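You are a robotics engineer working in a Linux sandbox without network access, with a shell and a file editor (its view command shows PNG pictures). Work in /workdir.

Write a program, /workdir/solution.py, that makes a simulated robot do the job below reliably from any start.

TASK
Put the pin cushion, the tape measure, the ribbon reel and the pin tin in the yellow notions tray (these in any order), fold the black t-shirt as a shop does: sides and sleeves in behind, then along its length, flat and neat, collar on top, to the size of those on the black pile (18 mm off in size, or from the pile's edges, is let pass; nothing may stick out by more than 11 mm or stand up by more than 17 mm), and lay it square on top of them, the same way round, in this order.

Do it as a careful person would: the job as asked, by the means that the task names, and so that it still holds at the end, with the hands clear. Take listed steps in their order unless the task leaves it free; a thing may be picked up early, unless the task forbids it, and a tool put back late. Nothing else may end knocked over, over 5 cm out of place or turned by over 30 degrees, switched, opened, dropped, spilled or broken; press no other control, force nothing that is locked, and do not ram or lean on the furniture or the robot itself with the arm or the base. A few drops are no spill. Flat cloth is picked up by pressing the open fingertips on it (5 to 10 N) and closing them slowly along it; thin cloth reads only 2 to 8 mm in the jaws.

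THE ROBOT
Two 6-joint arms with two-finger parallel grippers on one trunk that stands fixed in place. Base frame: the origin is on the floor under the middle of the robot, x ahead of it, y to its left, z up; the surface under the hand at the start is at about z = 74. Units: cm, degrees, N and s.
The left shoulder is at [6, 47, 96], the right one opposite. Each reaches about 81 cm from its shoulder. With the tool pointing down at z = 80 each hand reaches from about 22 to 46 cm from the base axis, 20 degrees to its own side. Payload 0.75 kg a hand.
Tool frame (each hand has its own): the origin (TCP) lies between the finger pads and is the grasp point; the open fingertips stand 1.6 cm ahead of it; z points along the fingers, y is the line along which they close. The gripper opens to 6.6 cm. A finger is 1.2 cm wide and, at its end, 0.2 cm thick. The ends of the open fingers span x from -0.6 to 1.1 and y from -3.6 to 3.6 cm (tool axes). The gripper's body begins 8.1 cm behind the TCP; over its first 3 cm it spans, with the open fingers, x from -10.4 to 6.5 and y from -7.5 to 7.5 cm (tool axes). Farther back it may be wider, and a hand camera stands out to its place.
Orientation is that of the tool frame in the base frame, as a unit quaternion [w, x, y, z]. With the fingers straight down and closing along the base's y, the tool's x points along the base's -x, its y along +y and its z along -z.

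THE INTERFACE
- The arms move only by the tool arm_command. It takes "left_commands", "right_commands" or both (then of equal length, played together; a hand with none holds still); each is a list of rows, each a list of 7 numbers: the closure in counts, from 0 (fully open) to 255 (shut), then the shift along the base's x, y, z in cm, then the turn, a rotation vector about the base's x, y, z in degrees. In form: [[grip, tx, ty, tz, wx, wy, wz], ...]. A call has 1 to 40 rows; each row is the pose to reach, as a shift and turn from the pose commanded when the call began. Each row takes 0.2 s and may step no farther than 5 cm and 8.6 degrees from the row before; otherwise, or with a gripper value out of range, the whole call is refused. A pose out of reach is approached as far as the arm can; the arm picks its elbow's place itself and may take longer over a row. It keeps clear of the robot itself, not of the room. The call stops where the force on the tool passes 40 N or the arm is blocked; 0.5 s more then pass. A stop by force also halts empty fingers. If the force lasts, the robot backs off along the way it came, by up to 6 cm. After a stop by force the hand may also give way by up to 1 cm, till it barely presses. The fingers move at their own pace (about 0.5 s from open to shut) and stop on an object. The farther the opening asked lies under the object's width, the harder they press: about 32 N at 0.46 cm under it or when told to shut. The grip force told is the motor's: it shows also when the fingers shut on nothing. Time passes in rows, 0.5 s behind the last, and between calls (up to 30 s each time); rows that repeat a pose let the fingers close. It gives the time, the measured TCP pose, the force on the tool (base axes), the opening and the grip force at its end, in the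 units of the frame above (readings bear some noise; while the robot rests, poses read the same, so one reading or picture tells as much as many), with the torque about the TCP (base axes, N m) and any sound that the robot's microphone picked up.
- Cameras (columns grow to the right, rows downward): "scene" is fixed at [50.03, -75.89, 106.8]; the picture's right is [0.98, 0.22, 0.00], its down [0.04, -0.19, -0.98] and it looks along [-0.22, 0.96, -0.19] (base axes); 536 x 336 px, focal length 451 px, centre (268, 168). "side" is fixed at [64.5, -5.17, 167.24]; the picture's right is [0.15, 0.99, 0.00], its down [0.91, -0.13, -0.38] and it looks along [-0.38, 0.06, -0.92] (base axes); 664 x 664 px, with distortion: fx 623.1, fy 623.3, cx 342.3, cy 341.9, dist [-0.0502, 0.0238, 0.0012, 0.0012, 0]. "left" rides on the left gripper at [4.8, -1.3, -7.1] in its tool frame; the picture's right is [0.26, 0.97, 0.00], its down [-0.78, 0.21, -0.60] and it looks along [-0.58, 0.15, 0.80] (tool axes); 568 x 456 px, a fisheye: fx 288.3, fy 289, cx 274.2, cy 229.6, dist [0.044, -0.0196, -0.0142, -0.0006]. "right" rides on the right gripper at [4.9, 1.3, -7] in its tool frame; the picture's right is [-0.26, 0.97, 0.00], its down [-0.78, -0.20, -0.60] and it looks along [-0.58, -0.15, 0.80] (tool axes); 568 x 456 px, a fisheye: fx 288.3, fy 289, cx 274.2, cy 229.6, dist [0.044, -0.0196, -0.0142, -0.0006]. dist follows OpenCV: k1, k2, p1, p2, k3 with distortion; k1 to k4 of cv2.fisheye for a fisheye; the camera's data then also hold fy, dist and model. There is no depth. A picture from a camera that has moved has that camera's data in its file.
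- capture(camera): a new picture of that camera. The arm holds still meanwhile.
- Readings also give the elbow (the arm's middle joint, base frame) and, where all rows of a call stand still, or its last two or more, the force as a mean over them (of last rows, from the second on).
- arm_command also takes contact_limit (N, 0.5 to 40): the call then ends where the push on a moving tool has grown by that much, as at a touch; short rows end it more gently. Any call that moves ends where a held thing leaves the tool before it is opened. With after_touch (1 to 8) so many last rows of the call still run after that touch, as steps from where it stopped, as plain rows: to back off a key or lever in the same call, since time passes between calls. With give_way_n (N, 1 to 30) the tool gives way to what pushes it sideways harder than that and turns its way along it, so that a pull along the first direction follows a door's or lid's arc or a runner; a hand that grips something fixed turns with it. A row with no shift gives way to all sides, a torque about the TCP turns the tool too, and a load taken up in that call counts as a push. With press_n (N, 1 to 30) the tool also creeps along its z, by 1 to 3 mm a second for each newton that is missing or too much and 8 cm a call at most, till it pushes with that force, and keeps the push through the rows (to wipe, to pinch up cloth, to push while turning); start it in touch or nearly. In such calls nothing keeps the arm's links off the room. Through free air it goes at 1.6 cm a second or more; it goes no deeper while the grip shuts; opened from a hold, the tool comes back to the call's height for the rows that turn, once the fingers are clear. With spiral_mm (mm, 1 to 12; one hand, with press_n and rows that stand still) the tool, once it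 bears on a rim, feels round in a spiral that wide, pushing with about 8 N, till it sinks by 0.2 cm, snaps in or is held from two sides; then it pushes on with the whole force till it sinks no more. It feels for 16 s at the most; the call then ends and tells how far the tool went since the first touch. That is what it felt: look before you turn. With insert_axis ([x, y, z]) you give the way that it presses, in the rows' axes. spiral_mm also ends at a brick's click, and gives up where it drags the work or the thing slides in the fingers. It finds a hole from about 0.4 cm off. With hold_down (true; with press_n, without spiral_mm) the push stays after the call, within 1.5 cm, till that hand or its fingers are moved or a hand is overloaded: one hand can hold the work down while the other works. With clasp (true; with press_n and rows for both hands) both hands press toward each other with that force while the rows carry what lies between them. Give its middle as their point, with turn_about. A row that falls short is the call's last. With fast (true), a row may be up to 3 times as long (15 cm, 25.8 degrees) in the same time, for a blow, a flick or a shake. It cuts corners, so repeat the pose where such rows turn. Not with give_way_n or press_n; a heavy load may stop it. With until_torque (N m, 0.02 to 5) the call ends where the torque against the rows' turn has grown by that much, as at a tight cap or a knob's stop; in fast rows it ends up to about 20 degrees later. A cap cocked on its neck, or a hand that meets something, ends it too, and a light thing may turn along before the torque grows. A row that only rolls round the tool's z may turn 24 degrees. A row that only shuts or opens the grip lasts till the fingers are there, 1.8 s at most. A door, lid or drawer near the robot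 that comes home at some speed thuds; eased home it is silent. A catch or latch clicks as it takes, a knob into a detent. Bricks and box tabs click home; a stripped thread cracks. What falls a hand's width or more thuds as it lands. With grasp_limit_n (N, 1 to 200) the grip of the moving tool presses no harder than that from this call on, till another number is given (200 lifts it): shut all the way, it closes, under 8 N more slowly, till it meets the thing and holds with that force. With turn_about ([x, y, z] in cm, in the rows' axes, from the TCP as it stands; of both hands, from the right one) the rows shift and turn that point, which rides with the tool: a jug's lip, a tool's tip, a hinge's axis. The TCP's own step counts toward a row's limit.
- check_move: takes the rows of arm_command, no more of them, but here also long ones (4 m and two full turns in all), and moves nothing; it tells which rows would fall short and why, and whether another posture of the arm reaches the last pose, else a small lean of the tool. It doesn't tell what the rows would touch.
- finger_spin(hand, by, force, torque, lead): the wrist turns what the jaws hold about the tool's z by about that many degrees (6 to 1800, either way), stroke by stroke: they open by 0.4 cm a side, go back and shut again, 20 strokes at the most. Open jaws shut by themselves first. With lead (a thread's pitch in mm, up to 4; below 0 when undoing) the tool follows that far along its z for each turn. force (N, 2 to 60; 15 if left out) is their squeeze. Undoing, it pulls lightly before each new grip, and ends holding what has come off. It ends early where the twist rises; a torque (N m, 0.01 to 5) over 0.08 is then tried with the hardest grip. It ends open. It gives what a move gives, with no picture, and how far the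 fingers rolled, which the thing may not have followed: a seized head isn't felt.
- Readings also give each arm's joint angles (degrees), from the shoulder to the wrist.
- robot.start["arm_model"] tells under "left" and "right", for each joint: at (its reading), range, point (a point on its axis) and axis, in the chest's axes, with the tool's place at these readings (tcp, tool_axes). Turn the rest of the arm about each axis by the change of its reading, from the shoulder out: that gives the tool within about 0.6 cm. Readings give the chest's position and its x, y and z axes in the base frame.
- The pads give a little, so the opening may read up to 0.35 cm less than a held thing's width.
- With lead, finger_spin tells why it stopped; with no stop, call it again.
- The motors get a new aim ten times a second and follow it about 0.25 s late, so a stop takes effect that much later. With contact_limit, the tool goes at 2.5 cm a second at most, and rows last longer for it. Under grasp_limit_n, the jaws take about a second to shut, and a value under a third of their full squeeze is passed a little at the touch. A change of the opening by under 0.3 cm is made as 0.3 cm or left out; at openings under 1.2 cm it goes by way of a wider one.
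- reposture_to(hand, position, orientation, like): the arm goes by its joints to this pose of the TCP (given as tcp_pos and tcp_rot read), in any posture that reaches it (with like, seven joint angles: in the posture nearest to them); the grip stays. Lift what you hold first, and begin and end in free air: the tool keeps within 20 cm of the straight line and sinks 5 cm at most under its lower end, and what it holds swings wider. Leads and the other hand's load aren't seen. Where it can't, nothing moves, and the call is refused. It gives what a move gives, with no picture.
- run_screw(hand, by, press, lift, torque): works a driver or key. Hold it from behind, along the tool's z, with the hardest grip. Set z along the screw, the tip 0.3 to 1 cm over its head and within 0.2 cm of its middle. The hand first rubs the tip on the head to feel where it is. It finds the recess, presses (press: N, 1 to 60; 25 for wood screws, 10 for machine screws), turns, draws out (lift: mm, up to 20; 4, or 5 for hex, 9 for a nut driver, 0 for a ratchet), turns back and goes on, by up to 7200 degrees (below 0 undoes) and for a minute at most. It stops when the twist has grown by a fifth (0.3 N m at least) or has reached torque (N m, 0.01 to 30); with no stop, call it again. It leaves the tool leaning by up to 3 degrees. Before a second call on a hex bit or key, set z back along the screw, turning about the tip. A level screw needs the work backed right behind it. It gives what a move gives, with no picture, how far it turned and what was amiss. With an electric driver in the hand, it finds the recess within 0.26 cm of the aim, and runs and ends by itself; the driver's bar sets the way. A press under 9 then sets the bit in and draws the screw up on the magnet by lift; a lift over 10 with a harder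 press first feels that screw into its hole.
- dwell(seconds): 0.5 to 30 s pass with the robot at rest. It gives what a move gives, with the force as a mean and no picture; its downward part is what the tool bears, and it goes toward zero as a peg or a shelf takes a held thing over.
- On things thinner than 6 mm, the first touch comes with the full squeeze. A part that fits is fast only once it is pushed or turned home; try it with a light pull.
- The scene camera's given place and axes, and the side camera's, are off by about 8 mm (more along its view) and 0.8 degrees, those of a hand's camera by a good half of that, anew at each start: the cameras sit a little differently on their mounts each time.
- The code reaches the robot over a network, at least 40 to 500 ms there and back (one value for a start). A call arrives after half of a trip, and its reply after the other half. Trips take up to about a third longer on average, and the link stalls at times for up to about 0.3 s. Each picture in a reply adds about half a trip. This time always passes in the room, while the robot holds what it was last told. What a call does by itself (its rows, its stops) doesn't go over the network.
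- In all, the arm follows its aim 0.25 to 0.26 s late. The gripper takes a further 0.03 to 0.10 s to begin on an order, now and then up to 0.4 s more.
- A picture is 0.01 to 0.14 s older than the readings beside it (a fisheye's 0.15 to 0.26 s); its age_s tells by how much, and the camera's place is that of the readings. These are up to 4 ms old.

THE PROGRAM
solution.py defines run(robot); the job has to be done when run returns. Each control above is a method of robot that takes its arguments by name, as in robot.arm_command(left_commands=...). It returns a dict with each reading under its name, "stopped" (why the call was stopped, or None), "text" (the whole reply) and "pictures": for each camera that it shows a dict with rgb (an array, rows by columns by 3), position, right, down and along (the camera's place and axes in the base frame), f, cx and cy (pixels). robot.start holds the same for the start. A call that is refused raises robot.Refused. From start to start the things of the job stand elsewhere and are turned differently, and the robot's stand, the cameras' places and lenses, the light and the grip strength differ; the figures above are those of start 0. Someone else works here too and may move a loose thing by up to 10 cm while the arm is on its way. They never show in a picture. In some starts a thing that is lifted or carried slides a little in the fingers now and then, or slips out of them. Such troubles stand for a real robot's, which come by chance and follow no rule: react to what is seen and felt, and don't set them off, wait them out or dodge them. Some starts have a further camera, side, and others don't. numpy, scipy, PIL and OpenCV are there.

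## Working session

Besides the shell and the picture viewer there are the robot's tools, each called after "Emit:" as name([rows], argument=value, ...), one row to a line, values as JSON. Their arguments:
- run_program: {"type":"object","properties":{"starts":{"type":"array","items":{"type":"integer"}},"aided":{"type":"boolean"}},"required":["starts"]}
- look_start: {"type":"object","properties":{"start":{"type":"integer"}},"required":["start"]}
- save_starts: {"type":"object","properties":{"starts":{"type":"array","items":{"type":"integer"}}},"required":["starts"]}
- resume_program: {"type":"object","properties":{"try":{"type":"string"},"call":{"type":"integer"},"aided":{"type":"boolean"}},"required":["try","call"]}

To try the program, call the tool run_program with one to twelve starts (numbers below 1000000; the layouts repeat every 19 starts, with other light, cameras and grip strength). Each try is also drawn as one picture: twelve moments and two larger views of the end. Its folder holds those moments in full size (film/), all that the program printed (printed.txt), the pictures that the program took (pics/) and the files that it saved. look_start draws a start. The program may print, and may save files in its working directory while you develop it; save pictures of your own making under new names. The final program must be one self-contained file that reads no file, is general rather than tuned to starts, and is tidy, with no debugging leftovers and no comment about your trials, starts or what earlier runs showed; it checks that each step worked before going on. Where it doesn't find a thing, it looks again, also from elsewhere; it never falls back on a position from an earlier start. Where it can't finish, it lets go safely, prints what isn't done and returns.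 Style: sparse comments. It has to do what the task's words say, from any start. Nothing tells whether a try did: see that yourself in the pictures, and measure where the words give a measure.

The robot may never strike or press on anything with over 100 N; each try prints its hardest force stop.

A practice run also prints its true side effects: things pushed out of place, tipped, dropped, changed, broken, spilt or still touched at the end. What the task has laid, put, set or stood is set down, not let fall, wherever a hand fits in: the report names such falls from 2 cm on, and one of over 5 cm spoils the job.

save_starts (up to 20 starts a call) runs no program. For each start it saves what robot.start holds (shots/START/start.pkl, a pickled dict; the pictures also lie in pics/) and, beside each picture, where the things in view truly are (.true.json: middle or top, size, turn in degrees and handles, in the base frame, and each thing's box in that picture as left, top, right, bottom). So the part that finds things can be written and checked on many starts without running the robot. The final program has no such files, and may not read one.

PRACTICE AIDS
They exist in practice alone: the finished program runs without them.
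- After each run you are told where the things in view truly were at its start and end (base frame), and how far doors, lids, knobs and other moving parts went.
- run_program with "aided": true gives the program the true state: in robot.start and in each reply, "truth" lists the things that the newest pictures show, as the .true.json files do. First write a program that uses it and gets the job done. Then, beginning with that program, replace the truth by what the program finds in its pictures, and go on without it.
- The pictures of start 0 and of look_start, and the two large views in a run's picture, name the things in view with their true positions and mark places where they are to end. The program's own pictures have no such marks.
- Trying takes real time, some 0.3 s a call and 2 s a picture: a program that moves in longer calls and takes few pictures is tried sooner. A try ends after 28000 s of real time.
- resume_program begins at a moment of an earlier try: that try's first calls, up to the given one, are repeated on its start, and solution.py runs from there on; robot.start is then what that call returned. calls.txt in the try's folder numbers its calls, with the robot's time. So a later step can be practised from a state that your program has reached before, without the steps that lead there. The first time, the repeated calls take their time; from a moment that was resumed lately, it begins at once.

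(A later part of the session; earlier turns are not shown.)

```bash
cd /workdir; cat tmp/sc.py; python tmp/sc.py 049 2>&1 | head -120
```

```text
import glob,re,sys,numpy as np
for d in sorted(glob.glob('runs/%s*'%sys.argv[1])):
    L=open(d+'/log.txt').read().split('\n'); R=[]; TK=[]
    for l in L:
        m=re.search(r'#(\d+) t=(\S+) ([lr]) (\d+) to (\[.*?\]) tilt (\d+) err (\[.*?\]) F (\[.*?\]) w (\S+) (.*)',l)
        if m: R.append((int(m[1]),m[3],eval(m[5]),int(m[6]),eval(m[7]),eval(m[8]),float(m[9]),m[10]))
        if 'TAKE' in l: TK.append(len(R))
    for k in TK:
      for h in 'lr':
        r=[x for x in R[:k] if x[1]==h]; S=[]
        for a,b in zip(r,r[1:]):
            if 'grasp_limit_n\': 200' in b[7] and a[2][2]<74.8 and a[0]>70 and b[6]>.07:
                dist=np.hypot(a[2][0]-6,a[2][1]-47*(1 if h=='l' else -1)); S.append((a[5][2]-7)*dist/700)
        a,b=[(a,b) for a,b in zip(r,r[1:]) if 'grasp_limit_n\': 200' in b[7]][-1]
        print(d[9:],h,'level %.2f'%np.median(S[-7:]),'down',a[5],'err',a[4],'shut',b[5],b[6],'STOP' if 'limit at' in b[7] else '')
start2015 l level 0.00 down [-4, 2, 8] err [0.2, -0.1, 0.9] shut [5, -2, 4] 3.16 STOP
start2015 r level 0.00 down [-10, -8, 14] err [0.0, -0.0, 0.7] shut [4, 2, 4] 3.21 STOP
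start2015 l level 0.00 down [-8, 6, 11] err [0.0, 0.0, 1.1] shut [-5, 2, 3] 0.61 
start2015 r level 0.00 down [-9, -6, 9] err [0.2, 0.1, 1.0] shut [-5, -4, 2] 0.39 
start2015 l level 0.00 down [-8, 6, 10] err [0.2, 0.0, 1.2] shut [-2, 0, -1] 4.22 STOP
start2015 r level 0.06 down [-8, -7, 13] err [0.7, 0.2, 1.9] shut [-1, -1, 6] 5.29 STOP
start2015 l level 0.00 down [-8, 6, 12] err [0.5, 0.0, 1.3] shut [-4, 5, 6] 0.65 
start2015 r level 0.06 down [-10, -6, 11] err [0.4, -0.1, 1.2] shut [-4, -3, 4] 0.37 
start2016 l level 0.08 down [-11, 8, 13] err [-0.0, 0.1, 0.7] shut [-6, 4, 5] 0.73 
start2016 r level 0.08 down [-9, -7, 11] err [0.2, 0.1, 0.8] shut [-6, -3, 6] 0.73 
start2018 l level 0.00 down [-11, 9, 13] err [0.1, 0.1, 1.1] shut [-4, 4, 5] 0.75 
start2018 r level 0.18 down [-10, -7, 11] err [0.2, -0.1, 0.6] shut [-5, -4, 5] 0.63 
start2020 l level 0.11 down [-9, 5, 10] err [0.1, 0.2, 0.8] shut [-2, 1, 5] 0.44 
start2020 r level 0.06 down [-13, -10, 13] err [0.1, -0.1, 0.9] shut [-5, -4, 5] 0.76 
start2024 l level 0.00 down [-8, 5, 11] err [-0.0, 0.0, 0.8] shut [-4, 4, 5] 0.77 
start2024 r level 0.08 down [-10, -7, 10] err [0.4, -0.0, 1.1] shut [-5, -4, 4] 0.7 
start2025 l level 0.00 down [-9, 6, 9] err [0.3, -0.0, 1.2] shut [-5, 4, 6] 0.8 
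start2025 r level 0.45 down [-9, -8, 9] err [0.5, 0.1, 1.1] shut [-5, -4, 7] 0.74 
start2026 l level 0.08 down [-11, 7, 13] err [-0.0, 0.3, 0.9] shut [-5, 3, 7] 0.77 
start2026 r level 0.08 down [-11, -7, 11] err [0.2, -0.1, 0.8] shut [-5, -4, 6] 0.62 
start2029 l level 0.15 down [-11, 9, 13] err [0.1, 0.2, 1.2] shut [-5, 2, 5] 0.48 
start2029 r level 0.19 down [-10, -8, 13] err [0.2, -0.0, 1.0] shut [-4, -4, 7] 0.72 
start2030 l level 0.41 down [-6, 4, 8] err [0.2, 0.1, 0.5] shut [-4, 2, 4] 0.65 
start2030 r level 0.00 down [-4, -4, 9] err [0.4, 0.1, 1.5] shut [-7, -6, 15] 0.59 
start2031 l level 0.25 down [-14, 10, 14] err [0.2, 0.2, 0.9] shut [-5, 3, 5] 0.4 
start2031 r level 0.13 down [-8, -4, 8] err [0.5, 0.1, 0.7] shut [-5, -3, 6] 0.5 
start2031 l level 0.25 down [-11, 6, 11] err [0.3, 0.0, 1.1] shut [-4, 4, 3] 0.42 
start2031 r level 0.13 down [-9, -7, 9] err [0.6, 0.0, 0.9] shut [-5, -4, 6] 0.63 
start2031 l level 0.25 down [-12, 9, 14] err [0.3, 0.1, 1.1] shut [-4, 4, 5] 0.5 
start2031 r level 0.13 down [-13, -11, 16] err [0.6, 0.1, 1.0] shut [-6, -5, 8] 0.63 
```

```bash
cd /workdir; cat tmp/tl.py; python tmp/tl.py 049 2>&1 | head -60
```

```text
import glob,re,numpy as np
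A=[]
for d in sorted(glob.glob('runs/049*')):
    T=[(m[1],float(m[2]),float(m[3]),float(m[4])) for m in re.finditer(r'TOUCH (\w+) (\S+) (\S+) (\S+)',open(d+'/log.txt').read())]
    for h in ('left','right'):
        v=np.array([t[1:] for t in T if t[0]==h]); k=np.polyfit(v[:,0]-55,v[:,2],1); print(d[14:],h[0],len(v),'slope %.3f level %.2f sd %.2f'%(*k,np.std(v[:,2]-np.polyval(k,v[:,0]-55))),end=' | ')
        A+= [(a,c-k[1],b) for a,b,c in v]
    print()
A=np.array(A)
for lo in range(28,76,4):
    m=(A[:,0]>=lo)&(A[:,0]<lo+4)
    if m.any(): print(lo,m.sum(),'%.2f +- %.2f  sunk %.2f'%(A[m,1].mean(),A[m,1].std(),A[m,2].mean()))
2015 l 7 slope -0.007 level 0.04 sd 0.10 | 2015 r 7 slope 0.003 level -0.19 sd 0.09 | 
2016 l 9 slope -0.024 level -0.34 sd 0.25 | 2016 r 9 slope -0.037 level -0.15 sd 0.13 | 
2018 l 10 slope -0.005 level -0.48 sd 0.15 | 2018 r 11 slope -0.025 level -0.08 sd 0.17 | 
2020 l 6 slope -0.006 level 0.12 sd 0.20 | 2020 r 7 slope -0.020 level -0.37 sd 0.14 | 
2022 l 19 slope -0.030 level -0.43 sd 0.22 | 2022 r 19 slope -0.016 level -0.22 sd 0.32 | 
2024 l 6 slope -0.025 level -0.33 sd 0.13 | 2024 r 7 slope -0.014 level -0.63 sd 0.18 | 
2025 l 9 slope -0.003 level -0.41 sd 0.14 | 2025 r 11 slope -0.037 level -0.63 sd 0.19 | 
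2026 l 21 slope -0.012 level -0.35 sd 0.17 | 2026 r 21 slope -0.004 level -0.11 sd 0.13 | 
2028 l 15 slope -0.017 level -0.08 sd 0.30 | 2028 r 16 slope -0.015 level 0.03 sd 0.15 | 
2029 l 8 slope -0.011 level 0.20 sd 0.14 | 2029 r 10 slope -0.023 level -0.46 sd 0.23 | 
2030 l 12 slope -0.026 level 0.14 sd 0.25 | 2030 r 12 slope -0.038 level -0.48 sd 0.18 | 
2031 l 19 slope -0.029 level 0.13 sd 0.15 | 2031 r 20 slope -0.023 level -0.23 sd 0.24 | 
28 9 0.10 +- 0.14  sunk 0.07
32 28 0.20 +- 0.20  sunk 0.08
36 5 0.38 +- 0.17  sunk 0.05
40 17 0.13 +- 0.13  sunk 0.02
44 25 0.26 +- 0.16  sunk 0.00
48 6 0.27 +- 0.13  sunk 0.06
52 33 0.09 +- 0.12  sunk 0.02
56 37 0.06 +- 0.14  sunk 0.05
60 59 -0.08 +- 0.21  sunk 0.10
64 55 -0.35 +- 0.19  sunk 0.25
68 15 -0.46 +- 0.25  sunk 0.30
72 2 -0.95 +- 0.32  sunk 1.18
```

```bash
cd /workdir; grep -H -E "ONPILE|TOP |TAKE |TAUT" runs/049*/log.txt | sed 's/runs.049_start//; s/.log.txt//' | cut -c1-200; python tmp/top.py 049
```

```text
2015:[3210] TAKE missed [6.56, 6.6]
2015:[3257] TAKE missed [0.61, 0.39]
2015:[3324] TAKE missed [6.6, 6.59]
2015:[3371] TAKE missed [0.65, 0.37]
2016:[4782] TAKE -12 [[-8.42, 6.07], [-8.42, -5.95]] [0.73, 0.73]
2016:[4782] TOP [39.63, -7.08, 2.74] [-1.97, 0.68, -2.79]
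2016:[4865] TAUT 9.59 8.5
2016:[5404] ONPILE [-0.89, -0.18] -1.07 [23.11, 20.78] 0.93 [-2.4, -0.31]
2018:[5246] TAKE -9 [[-8.26, 5.79], [-8.26, -5.62]] [0.75, 0.63]
2018:[5246] TOP [39.17, -5.52, -2.95] [-2.47, 0.65, -2.97]
2018:[5414] TAUT 9.38 8.4
2018:[6274] ONPILE [-0.45, 0.25] -1.62 [21.24, 20.71] 0.68 [-2.99, -0.18]
2020:[3510] TAKE -15 [[-7.96, 6.44], [-7.96, -6.2]] [0.44, 0.76]
2020:[3510] TOP [40.7, -5.85, -2.76] [-1.96, 0.6, -2.98]
2020:[3628] TAUT 9.91 8.69
2020:[4362] ONPILE [-0.44, -0.38] 1.32 [22.48, 20.63] 1.02 [-2.5, -1.98]
2024:[3706] TAKE -12 [[-7.97, 6.32], [-7.97, -5.99]] [0.77, 0.7]
2024:[3706] TOP [39.8, -7.92, -3.57] [-2.08, 0.65, -2.37]
2024:[3814] TAUT 9.97 8.97
2024:[4524] ONPILE [-0.22, -0.52] 1.93 [22.25, 19.94] 0.73 [-2.0, -0.27]
2025:[4798] TAKE -12 [[-8.1, 5.88], [-8.1, -5.23]] [0.8, 0.74]
2025:[4798] TOP [39.72, -7.6, -1.66] [-2.24, 0.67, -4.56]
2025:[4876] TAUT 9.58 8.21
2025:[5458] ONPILE [-0.3, -0.61] 2.46 [21.81, 20.08] 0.96 [-2.37, -0.74]
2026:[8243] TAKE -12 [[-8.12, 6.15], [-8.12, -6.46]] [0.77, 0.62]
2026:[8243] TOP [40.14, -7.18, 1.41] [-2.35, 0.76, -3.39]
2026:[8307] TAUT 10.14 9.17
2026:[8724] ONPILE [-0.75, -0.18] -1.31 [22.87, 20.79] 0.73 [-3.33, 1.01]
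2029:[4370] TAKE -12 [[-8.26, 6.12], [-8.26, -5.58]] [0.48, 0.72]
2029:[4370] TOP [36.99, -5.42, -0.05] [-2.41, 0.7, -4.44]
2029:[4459] TAUT 9.91 9.27
2029:[5089] ONPILE [3.41, 0.12] -1.26 [14.21, 21.43] 2.78 0
2030:[6017] TAKE -30 [[-8.1, 5.22], [-8.1, -5.71]] [0.65, 0.59]
2030:[6017] TOP [44.89, -7.86, 0.81] [-1.91, 0.61, -3.22]
2030:[6169] TAUT 9.42 7.68
2030:[6959] ONPILE [-0.16, 0.68] 3.74 [22.8, 20.89] 0.69 [-2.56, -1.01]
2031:[8081] TAKE missed [0.4, 0.5]
2031:[8161] TAKE missed [0.42, 0.63]
2031:[8259] TAKE -24 [[-7.73, 3.95], [-7.73, -4.48]] [0.5, 0.63]
2031:[8259] TOP [40.73, -6.28, -1.84] [-2.13, 0.35, -0.72]
2031:[8333] TAUT 9.63 9.46
2031:[8759] ONPILE [0.07, -0.23] 6.88 [23.48, 21.49] 2.17 [-0.39, -0.79]
start2016 313 corners [[-11.5, 9.7], [-12.8, -10.3], [9.2, -11.9], [10.3, 7.5]] hem [[7.9, 1.1], [7.6, -7.2]] neck [10.1 -0.8] mean [-2.  -0.8] top 83.3
start2018 319 corners [[-10.9, -8.5], [9.0, -9.0], [9.1, 10.2], [-12.8, 10.3]] hem [[7.7, 2.1], [7.6, -3.3]] neck [ 9.4 -0.3] mean [-2.6  0.9] top 83.4
start2020 244 corners [[-11.4, -11.0], [10.0, -11.6], [10.2, 9.3], [-12.0, 9.4]] hem [[9.1, 2.8], [10.2, -5.6]] neck [ 9.8 -2.4] mean [-1.7 -1. ] top 83.1
start2024 276 corners [[-13.2, 9.3], [-11.1, -11.6], [9.5, -11.5], [9.4, 9.5]] hem [[8.8, 3.3], [10.7, -5.2]] neck [10.   0.4] mean [-1.8 -0.7] top 83.2
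start2025 291 corners [[-11.2, 8.0], [-10.7, -11.7], [10.4, -10.8], [9.7, 8.8]] hem [[8.6, 1.8], [9.0, -4.5]] neck [ 9.7 -1.2] mean [-1.5 -1.2] top 83.3
start2026 436 corners [[-11.6, 10.8], [-12.0, -10.4], [10.9, -10.6], [10.3, 8.7]] hem [[8.6, 2.0], [10.1, -5.7]] neck [10.2 -0.8] mean [-1.8 -0.6] top 83.2
start2029 285 corners [[-12.3, 9.8], [-11.3, -11.1], [9.4, -10.9], [9.8, 9.8]] hem [[7.3, 2.3], [7.0, -10.1]] neck [10.1  0.7] mean [-2.2 -0.7] top 83.3
start2030 351 corners [[-12.6, 7.3], [-12.5, -11.9], [10.4, -10.5], [8.0, 7.8]] hem [[7.6, 1.1], [9.3, -4.8]] neck [ 9.2 -3.6] mean [-2.5 -2.6] top 83.6
start2031 454 corners [[-10.1, 9.4], [-11.3, -10.8], [10.9, -11.4], [11.9, 9.5]] hem [[10.8, 4.1], [9.7, -5.9]] neck [ 9.6 -2. ] mean [-0.4 -1.6] top 84.8
```

View /workdir/tmp/a.png

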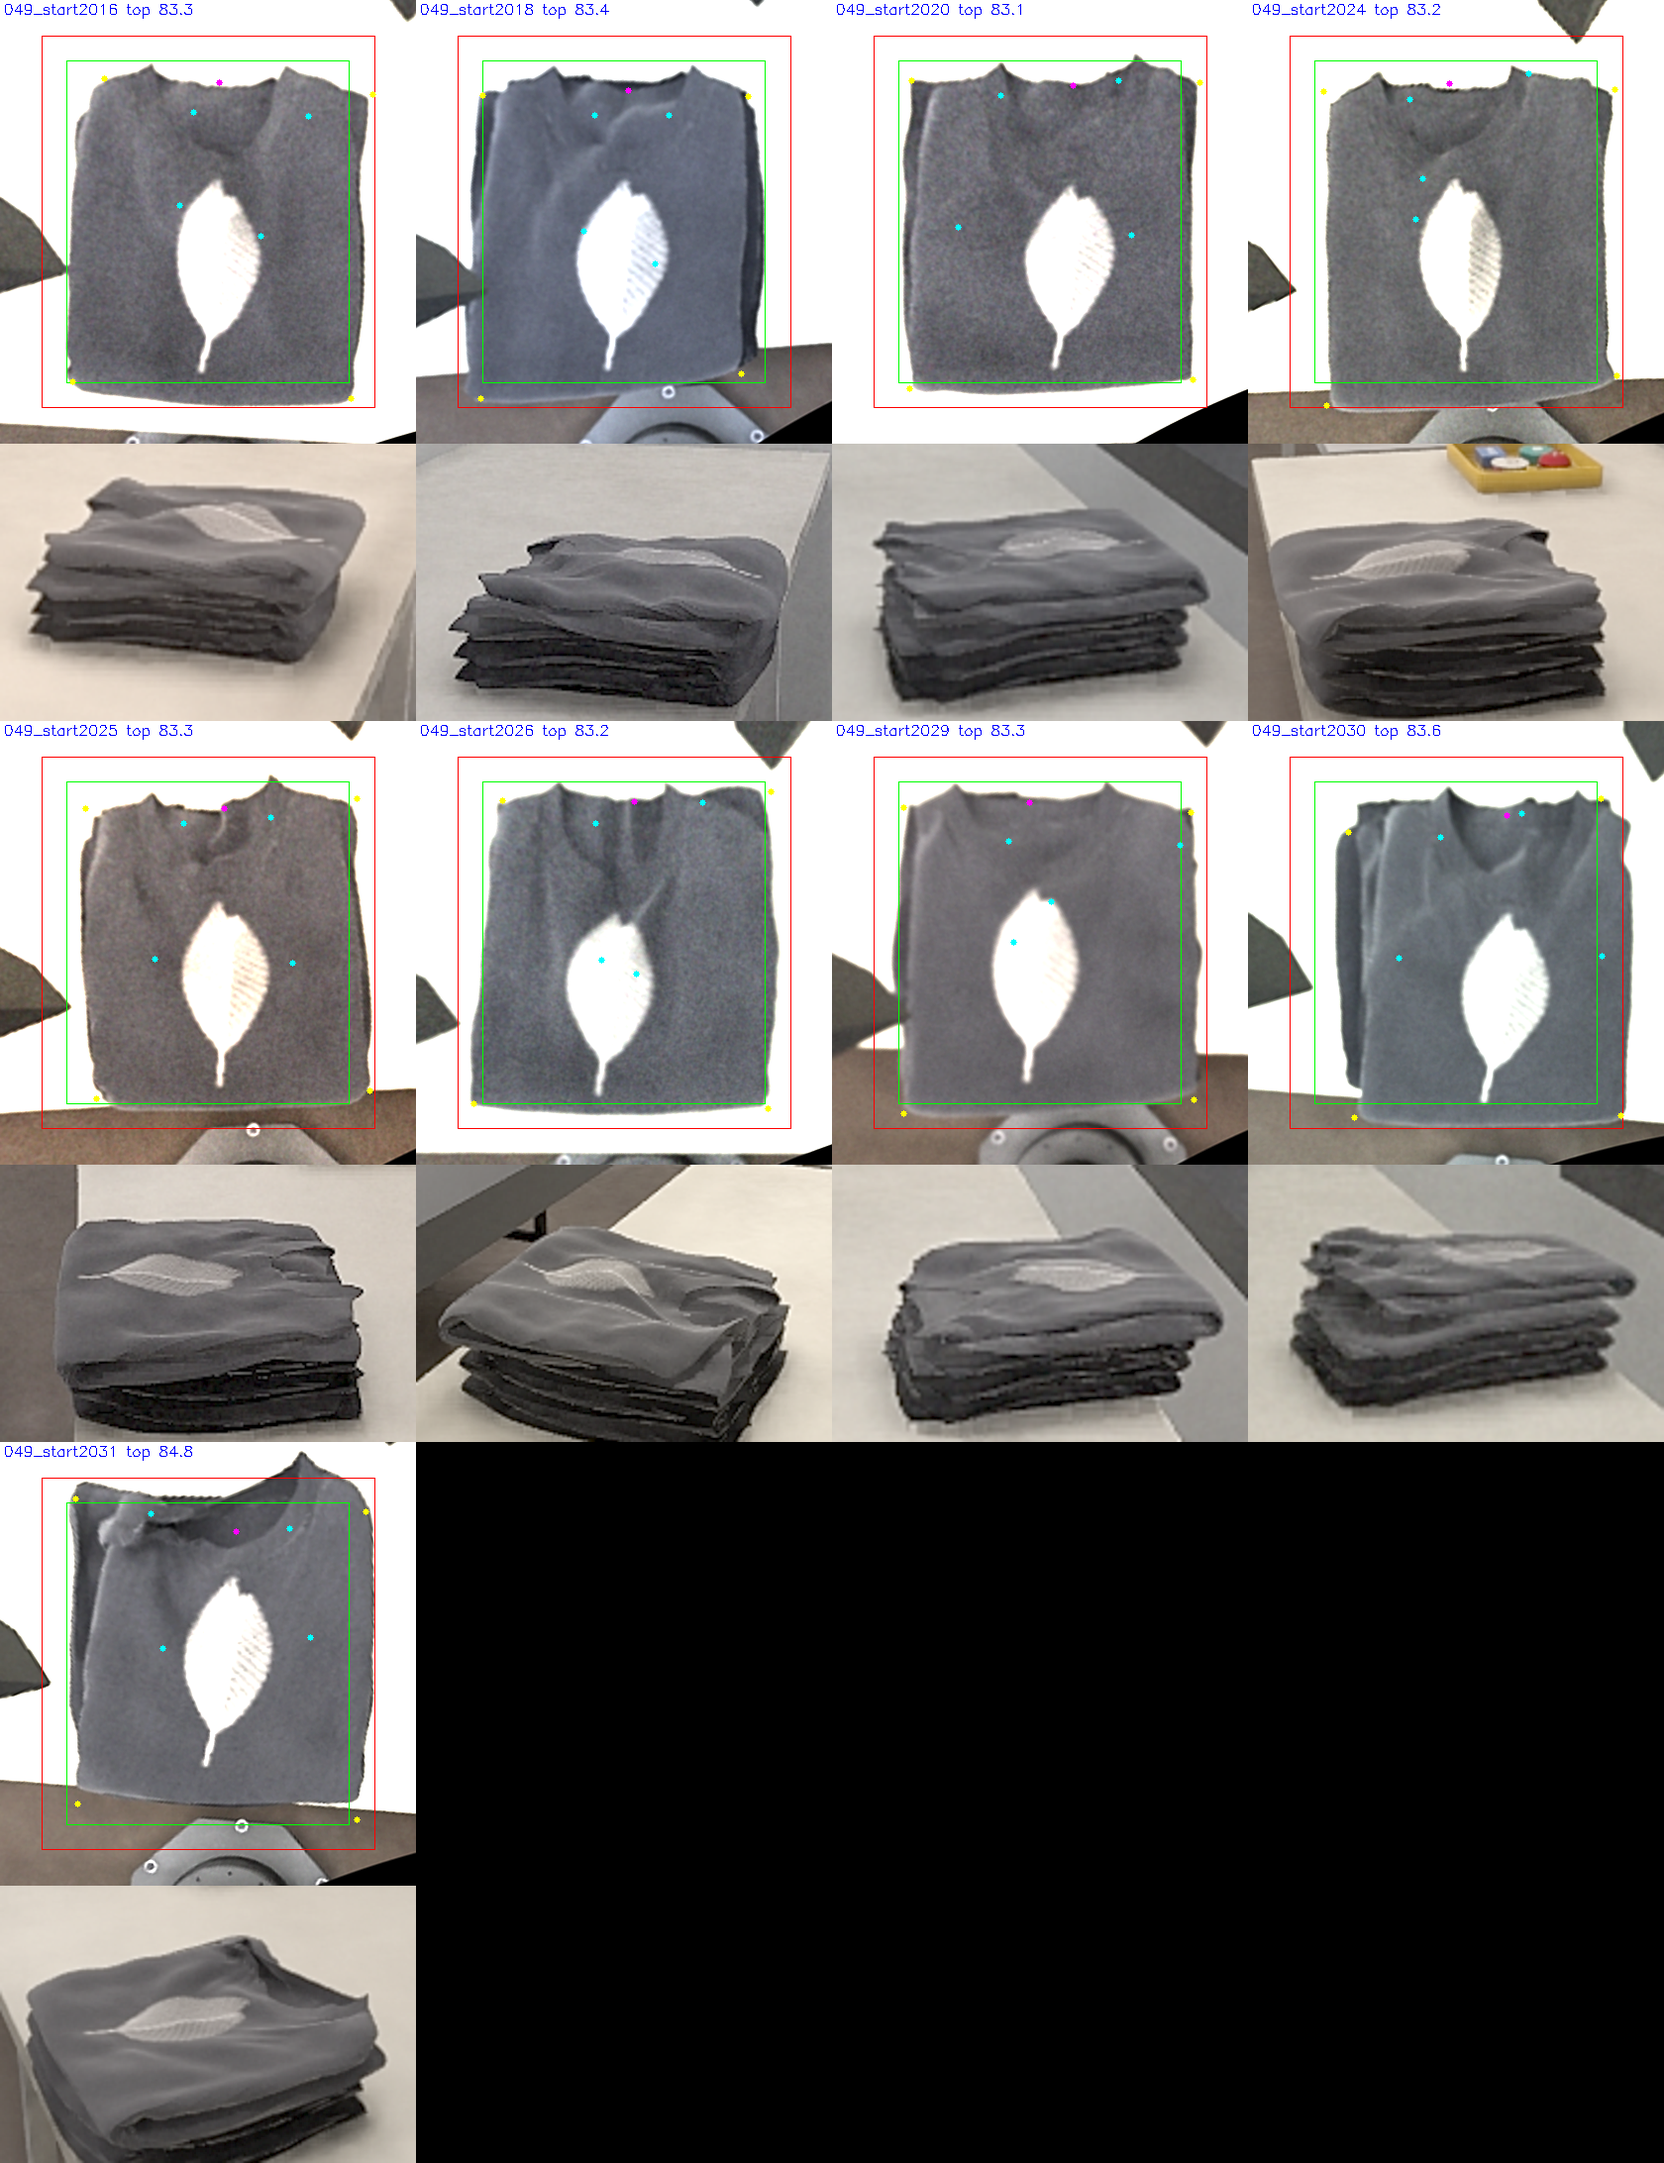

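```bash
cd /workdir; cat tmp/pu.py; python tmp/pu.py 049 2>&1 | cut -c1-210 | head -170
```

```text
import glob,re,sys,numpy as np
for d in sorted(glob.glob('runs/%s*'%sys.argv[1])):
    L=open(d+'/log.txt').read().split('\n'); out=[]
    for i,l in enumerate(L):
        if ' PUSH ' in l:
            R=[]
            for k in L[i+1:i+8]:
                m=re.search(r'#(\d+) t=(\S+) ([lr]) (\d+) to (\[.*?\]) tilt (\d+) err (\[.*?\]) F (\[.*?\]) w (\S+) (.*)',k)
                if m: R.append((int(m[1]),m[3],eval(m[5]),int(m[6]),eval(m[7]),eval(m[8]),float(m[9]),m[10]))
                if 'pic' in k: break
            j=max([n for n,r in enumerate(R) if r[2][2]<76],default=None)
            lo=[r for r in R if r[2][2]<76]
            if not lo: out.append('?'); continue
            a=lo[0]; b=lo[1] if len(lo)>1 else a
            dist=np.hypot(a[2][0]-6,a[2][1]-47*(1 if a[1]=='l' else -1))
            out.append('%s%2.0f:%.1f/%d>%d,%d%s'%(a[1],dist,a[2][2]+a[4][2]-74,a[5][2],np.hypot(*b[5][:2]),b[5][2],'!' if 'limit' in a[7]+b[7] else ''))
    print(d[5:],' '.join(out))
049_start2015 r45:0.6/1>2,-2 r41:0.8/1>3,-2 r35:0.7/2>3,1 r36:0.7/2>3,1 r60:1.3/2>5,-2 r48:0.9/0>4,4 r41:1.1/1>3,1 r36:0.6/0>4,-2 r35:0.9/2>3,-2
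049_start2016 r42:0.9/2>4,3 r38:0.7/0>10,19 r38:0.8/1>8,15 r36:0.9/0>4,8 r40:0.9/1>2,1 r63:0.9/1>5,-1 r47:0.9/1>4,-2 r40:0.8/2>2,-2 r52:0.8/1>7,-2 r35:1.0/1>4,1 r44:0.8/1>3,3 r46:0.7/1>3,0 r33:1.0/1>3,1 r46:0.9
049_start2018 r57:0.6/1>7,-1 r55:0.4/1>6,2 r47:0.8/1>5,9 r36:0.7/0>0,-1! r41:0.9/1>8,12 r62:0.4/2>8,-1 r43:0.7/1>5,6 r63:0.7/1>4,-2 r49:0.5/0>6,1 r58:1.0/2>4,-3 r59:0.7/1>2,0 r57:0.5/2>1,1 r57:0.4/1>9,-2 r53:0.
049_start2020 r37:1.1/2>5,5 r34:1.1/1>4,7 r35:1.1/1>5,10 r45:0.8/0>4,5 l52:0.9/2>7,1 r55:1.2/0>5,-1 r50:0.9/1>3,-1 r51:1.2/2>5,-2 r31:1.1/1>2,-2 r37:1.1/1>2,1 r35:1.1/1>3,-1
049_start2022 
049_start2024 r61:1.4/2>7,2 r57:1.6/1>5,4 r47:1.2/1>5,5 r39:1.3/1>2,3 r40:1.2/1>3,6 r60:1.4/1>4,-2 r50:1.2/1>5,2 r46:1.2/1>4,-2 r41:1.4/1>4,1 r42:1.3/0>4,1 r42:1.2/1>4,1 r42:1.0/1>2,0 r42:1.3/1>3,1 r42:1.2/1>3,
049_start2025 r58:1.2/1>2,-2 r47:0.8/1>6,1 r42:1.0/1>5,6 r39:1.0/1>3,5 r37:0.9/1>9,15 r61:0.9/2>7,-2 r49:0.7/0>4,-2 r37:1.2/2>2,-3 r37:1.0/1>3,0 r30:0.9/1>2,1 r48:0.9/1>4,2 r31:1.0/1>3,2
049_start2026 r55:1.0/1>5,2 r41:0.8/2>5,5 r38:0.9/1>5,7 r34:1.1/1>0,-1! r41:1.1/1>5,9 r38:1.2/1>5,10 r44:0.9/1>4,4 r62:0.9/1>5,-2 r45:0.9/0>3,1 r54:0.9/1>6,-2 r32:0.7/1>2,-1 r32:0.8/2>3,2 r34:0.9/1>2,0 r34:0.8/
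049_start2028 r46:0.8/1>3,1 r64:0.9/1>5,-1 r62:0.8/1>6,-3 r64:1.4/0>6,-2 r64:1.2/1>6,-1 r63:1.1/1>4,2 r64:1.4/2>7,-2 r63:1.3/1>8,-1 r65:0.9/2>7,-2 r63:1.3/1>4,0 r61:0.8/0>2,0 r64:1.0/1>8,-3 r64:1.3/1>8,-2 r63:1
049_start2029 r61:1.0/0>4,2 r59:1.0/1>6,1 r49:0.8/1>4,5 r38:0.8/0>8,16 r63:0.8/2>1,-1 r39:0.7/1>3,1 r63:1.0/2>2,-1 r46:0.7/1>4,2 r57:0.7/1>5,-2 r58:1.4/0>8,1 r58:1.5/1>7,1
049_start2030 r60:1.1/6>3,-1 r63:1.5/1>7,-1 r60:1.2/0>6,3 r49:1.1/1>4,-2 r44:1.2/2>3,-3 r40:1.1/10>6,6 r63:1.4/1>5,-1 r60:1.2/6>2,4 r61:1.5/1>6,1 r56:1.2/2>4,-1 r57:1.3/1>3,-2 r58:1.6/0>7,-2 r55:1.2/2>7,-1 r57:
049_start2031 r61:0.8/0>4,5 r64:0.9/1>5,-1 r56:0.8/0>5,2 r46:0.6/0>5,3 r44:0.9/1>3,4 r43:0.8/0>2,-2 r62:1.0/1>5,-1 r58:1.3/2>5,-1 r49:0.7/1>5,1 r41:0.8/1>4,2
```

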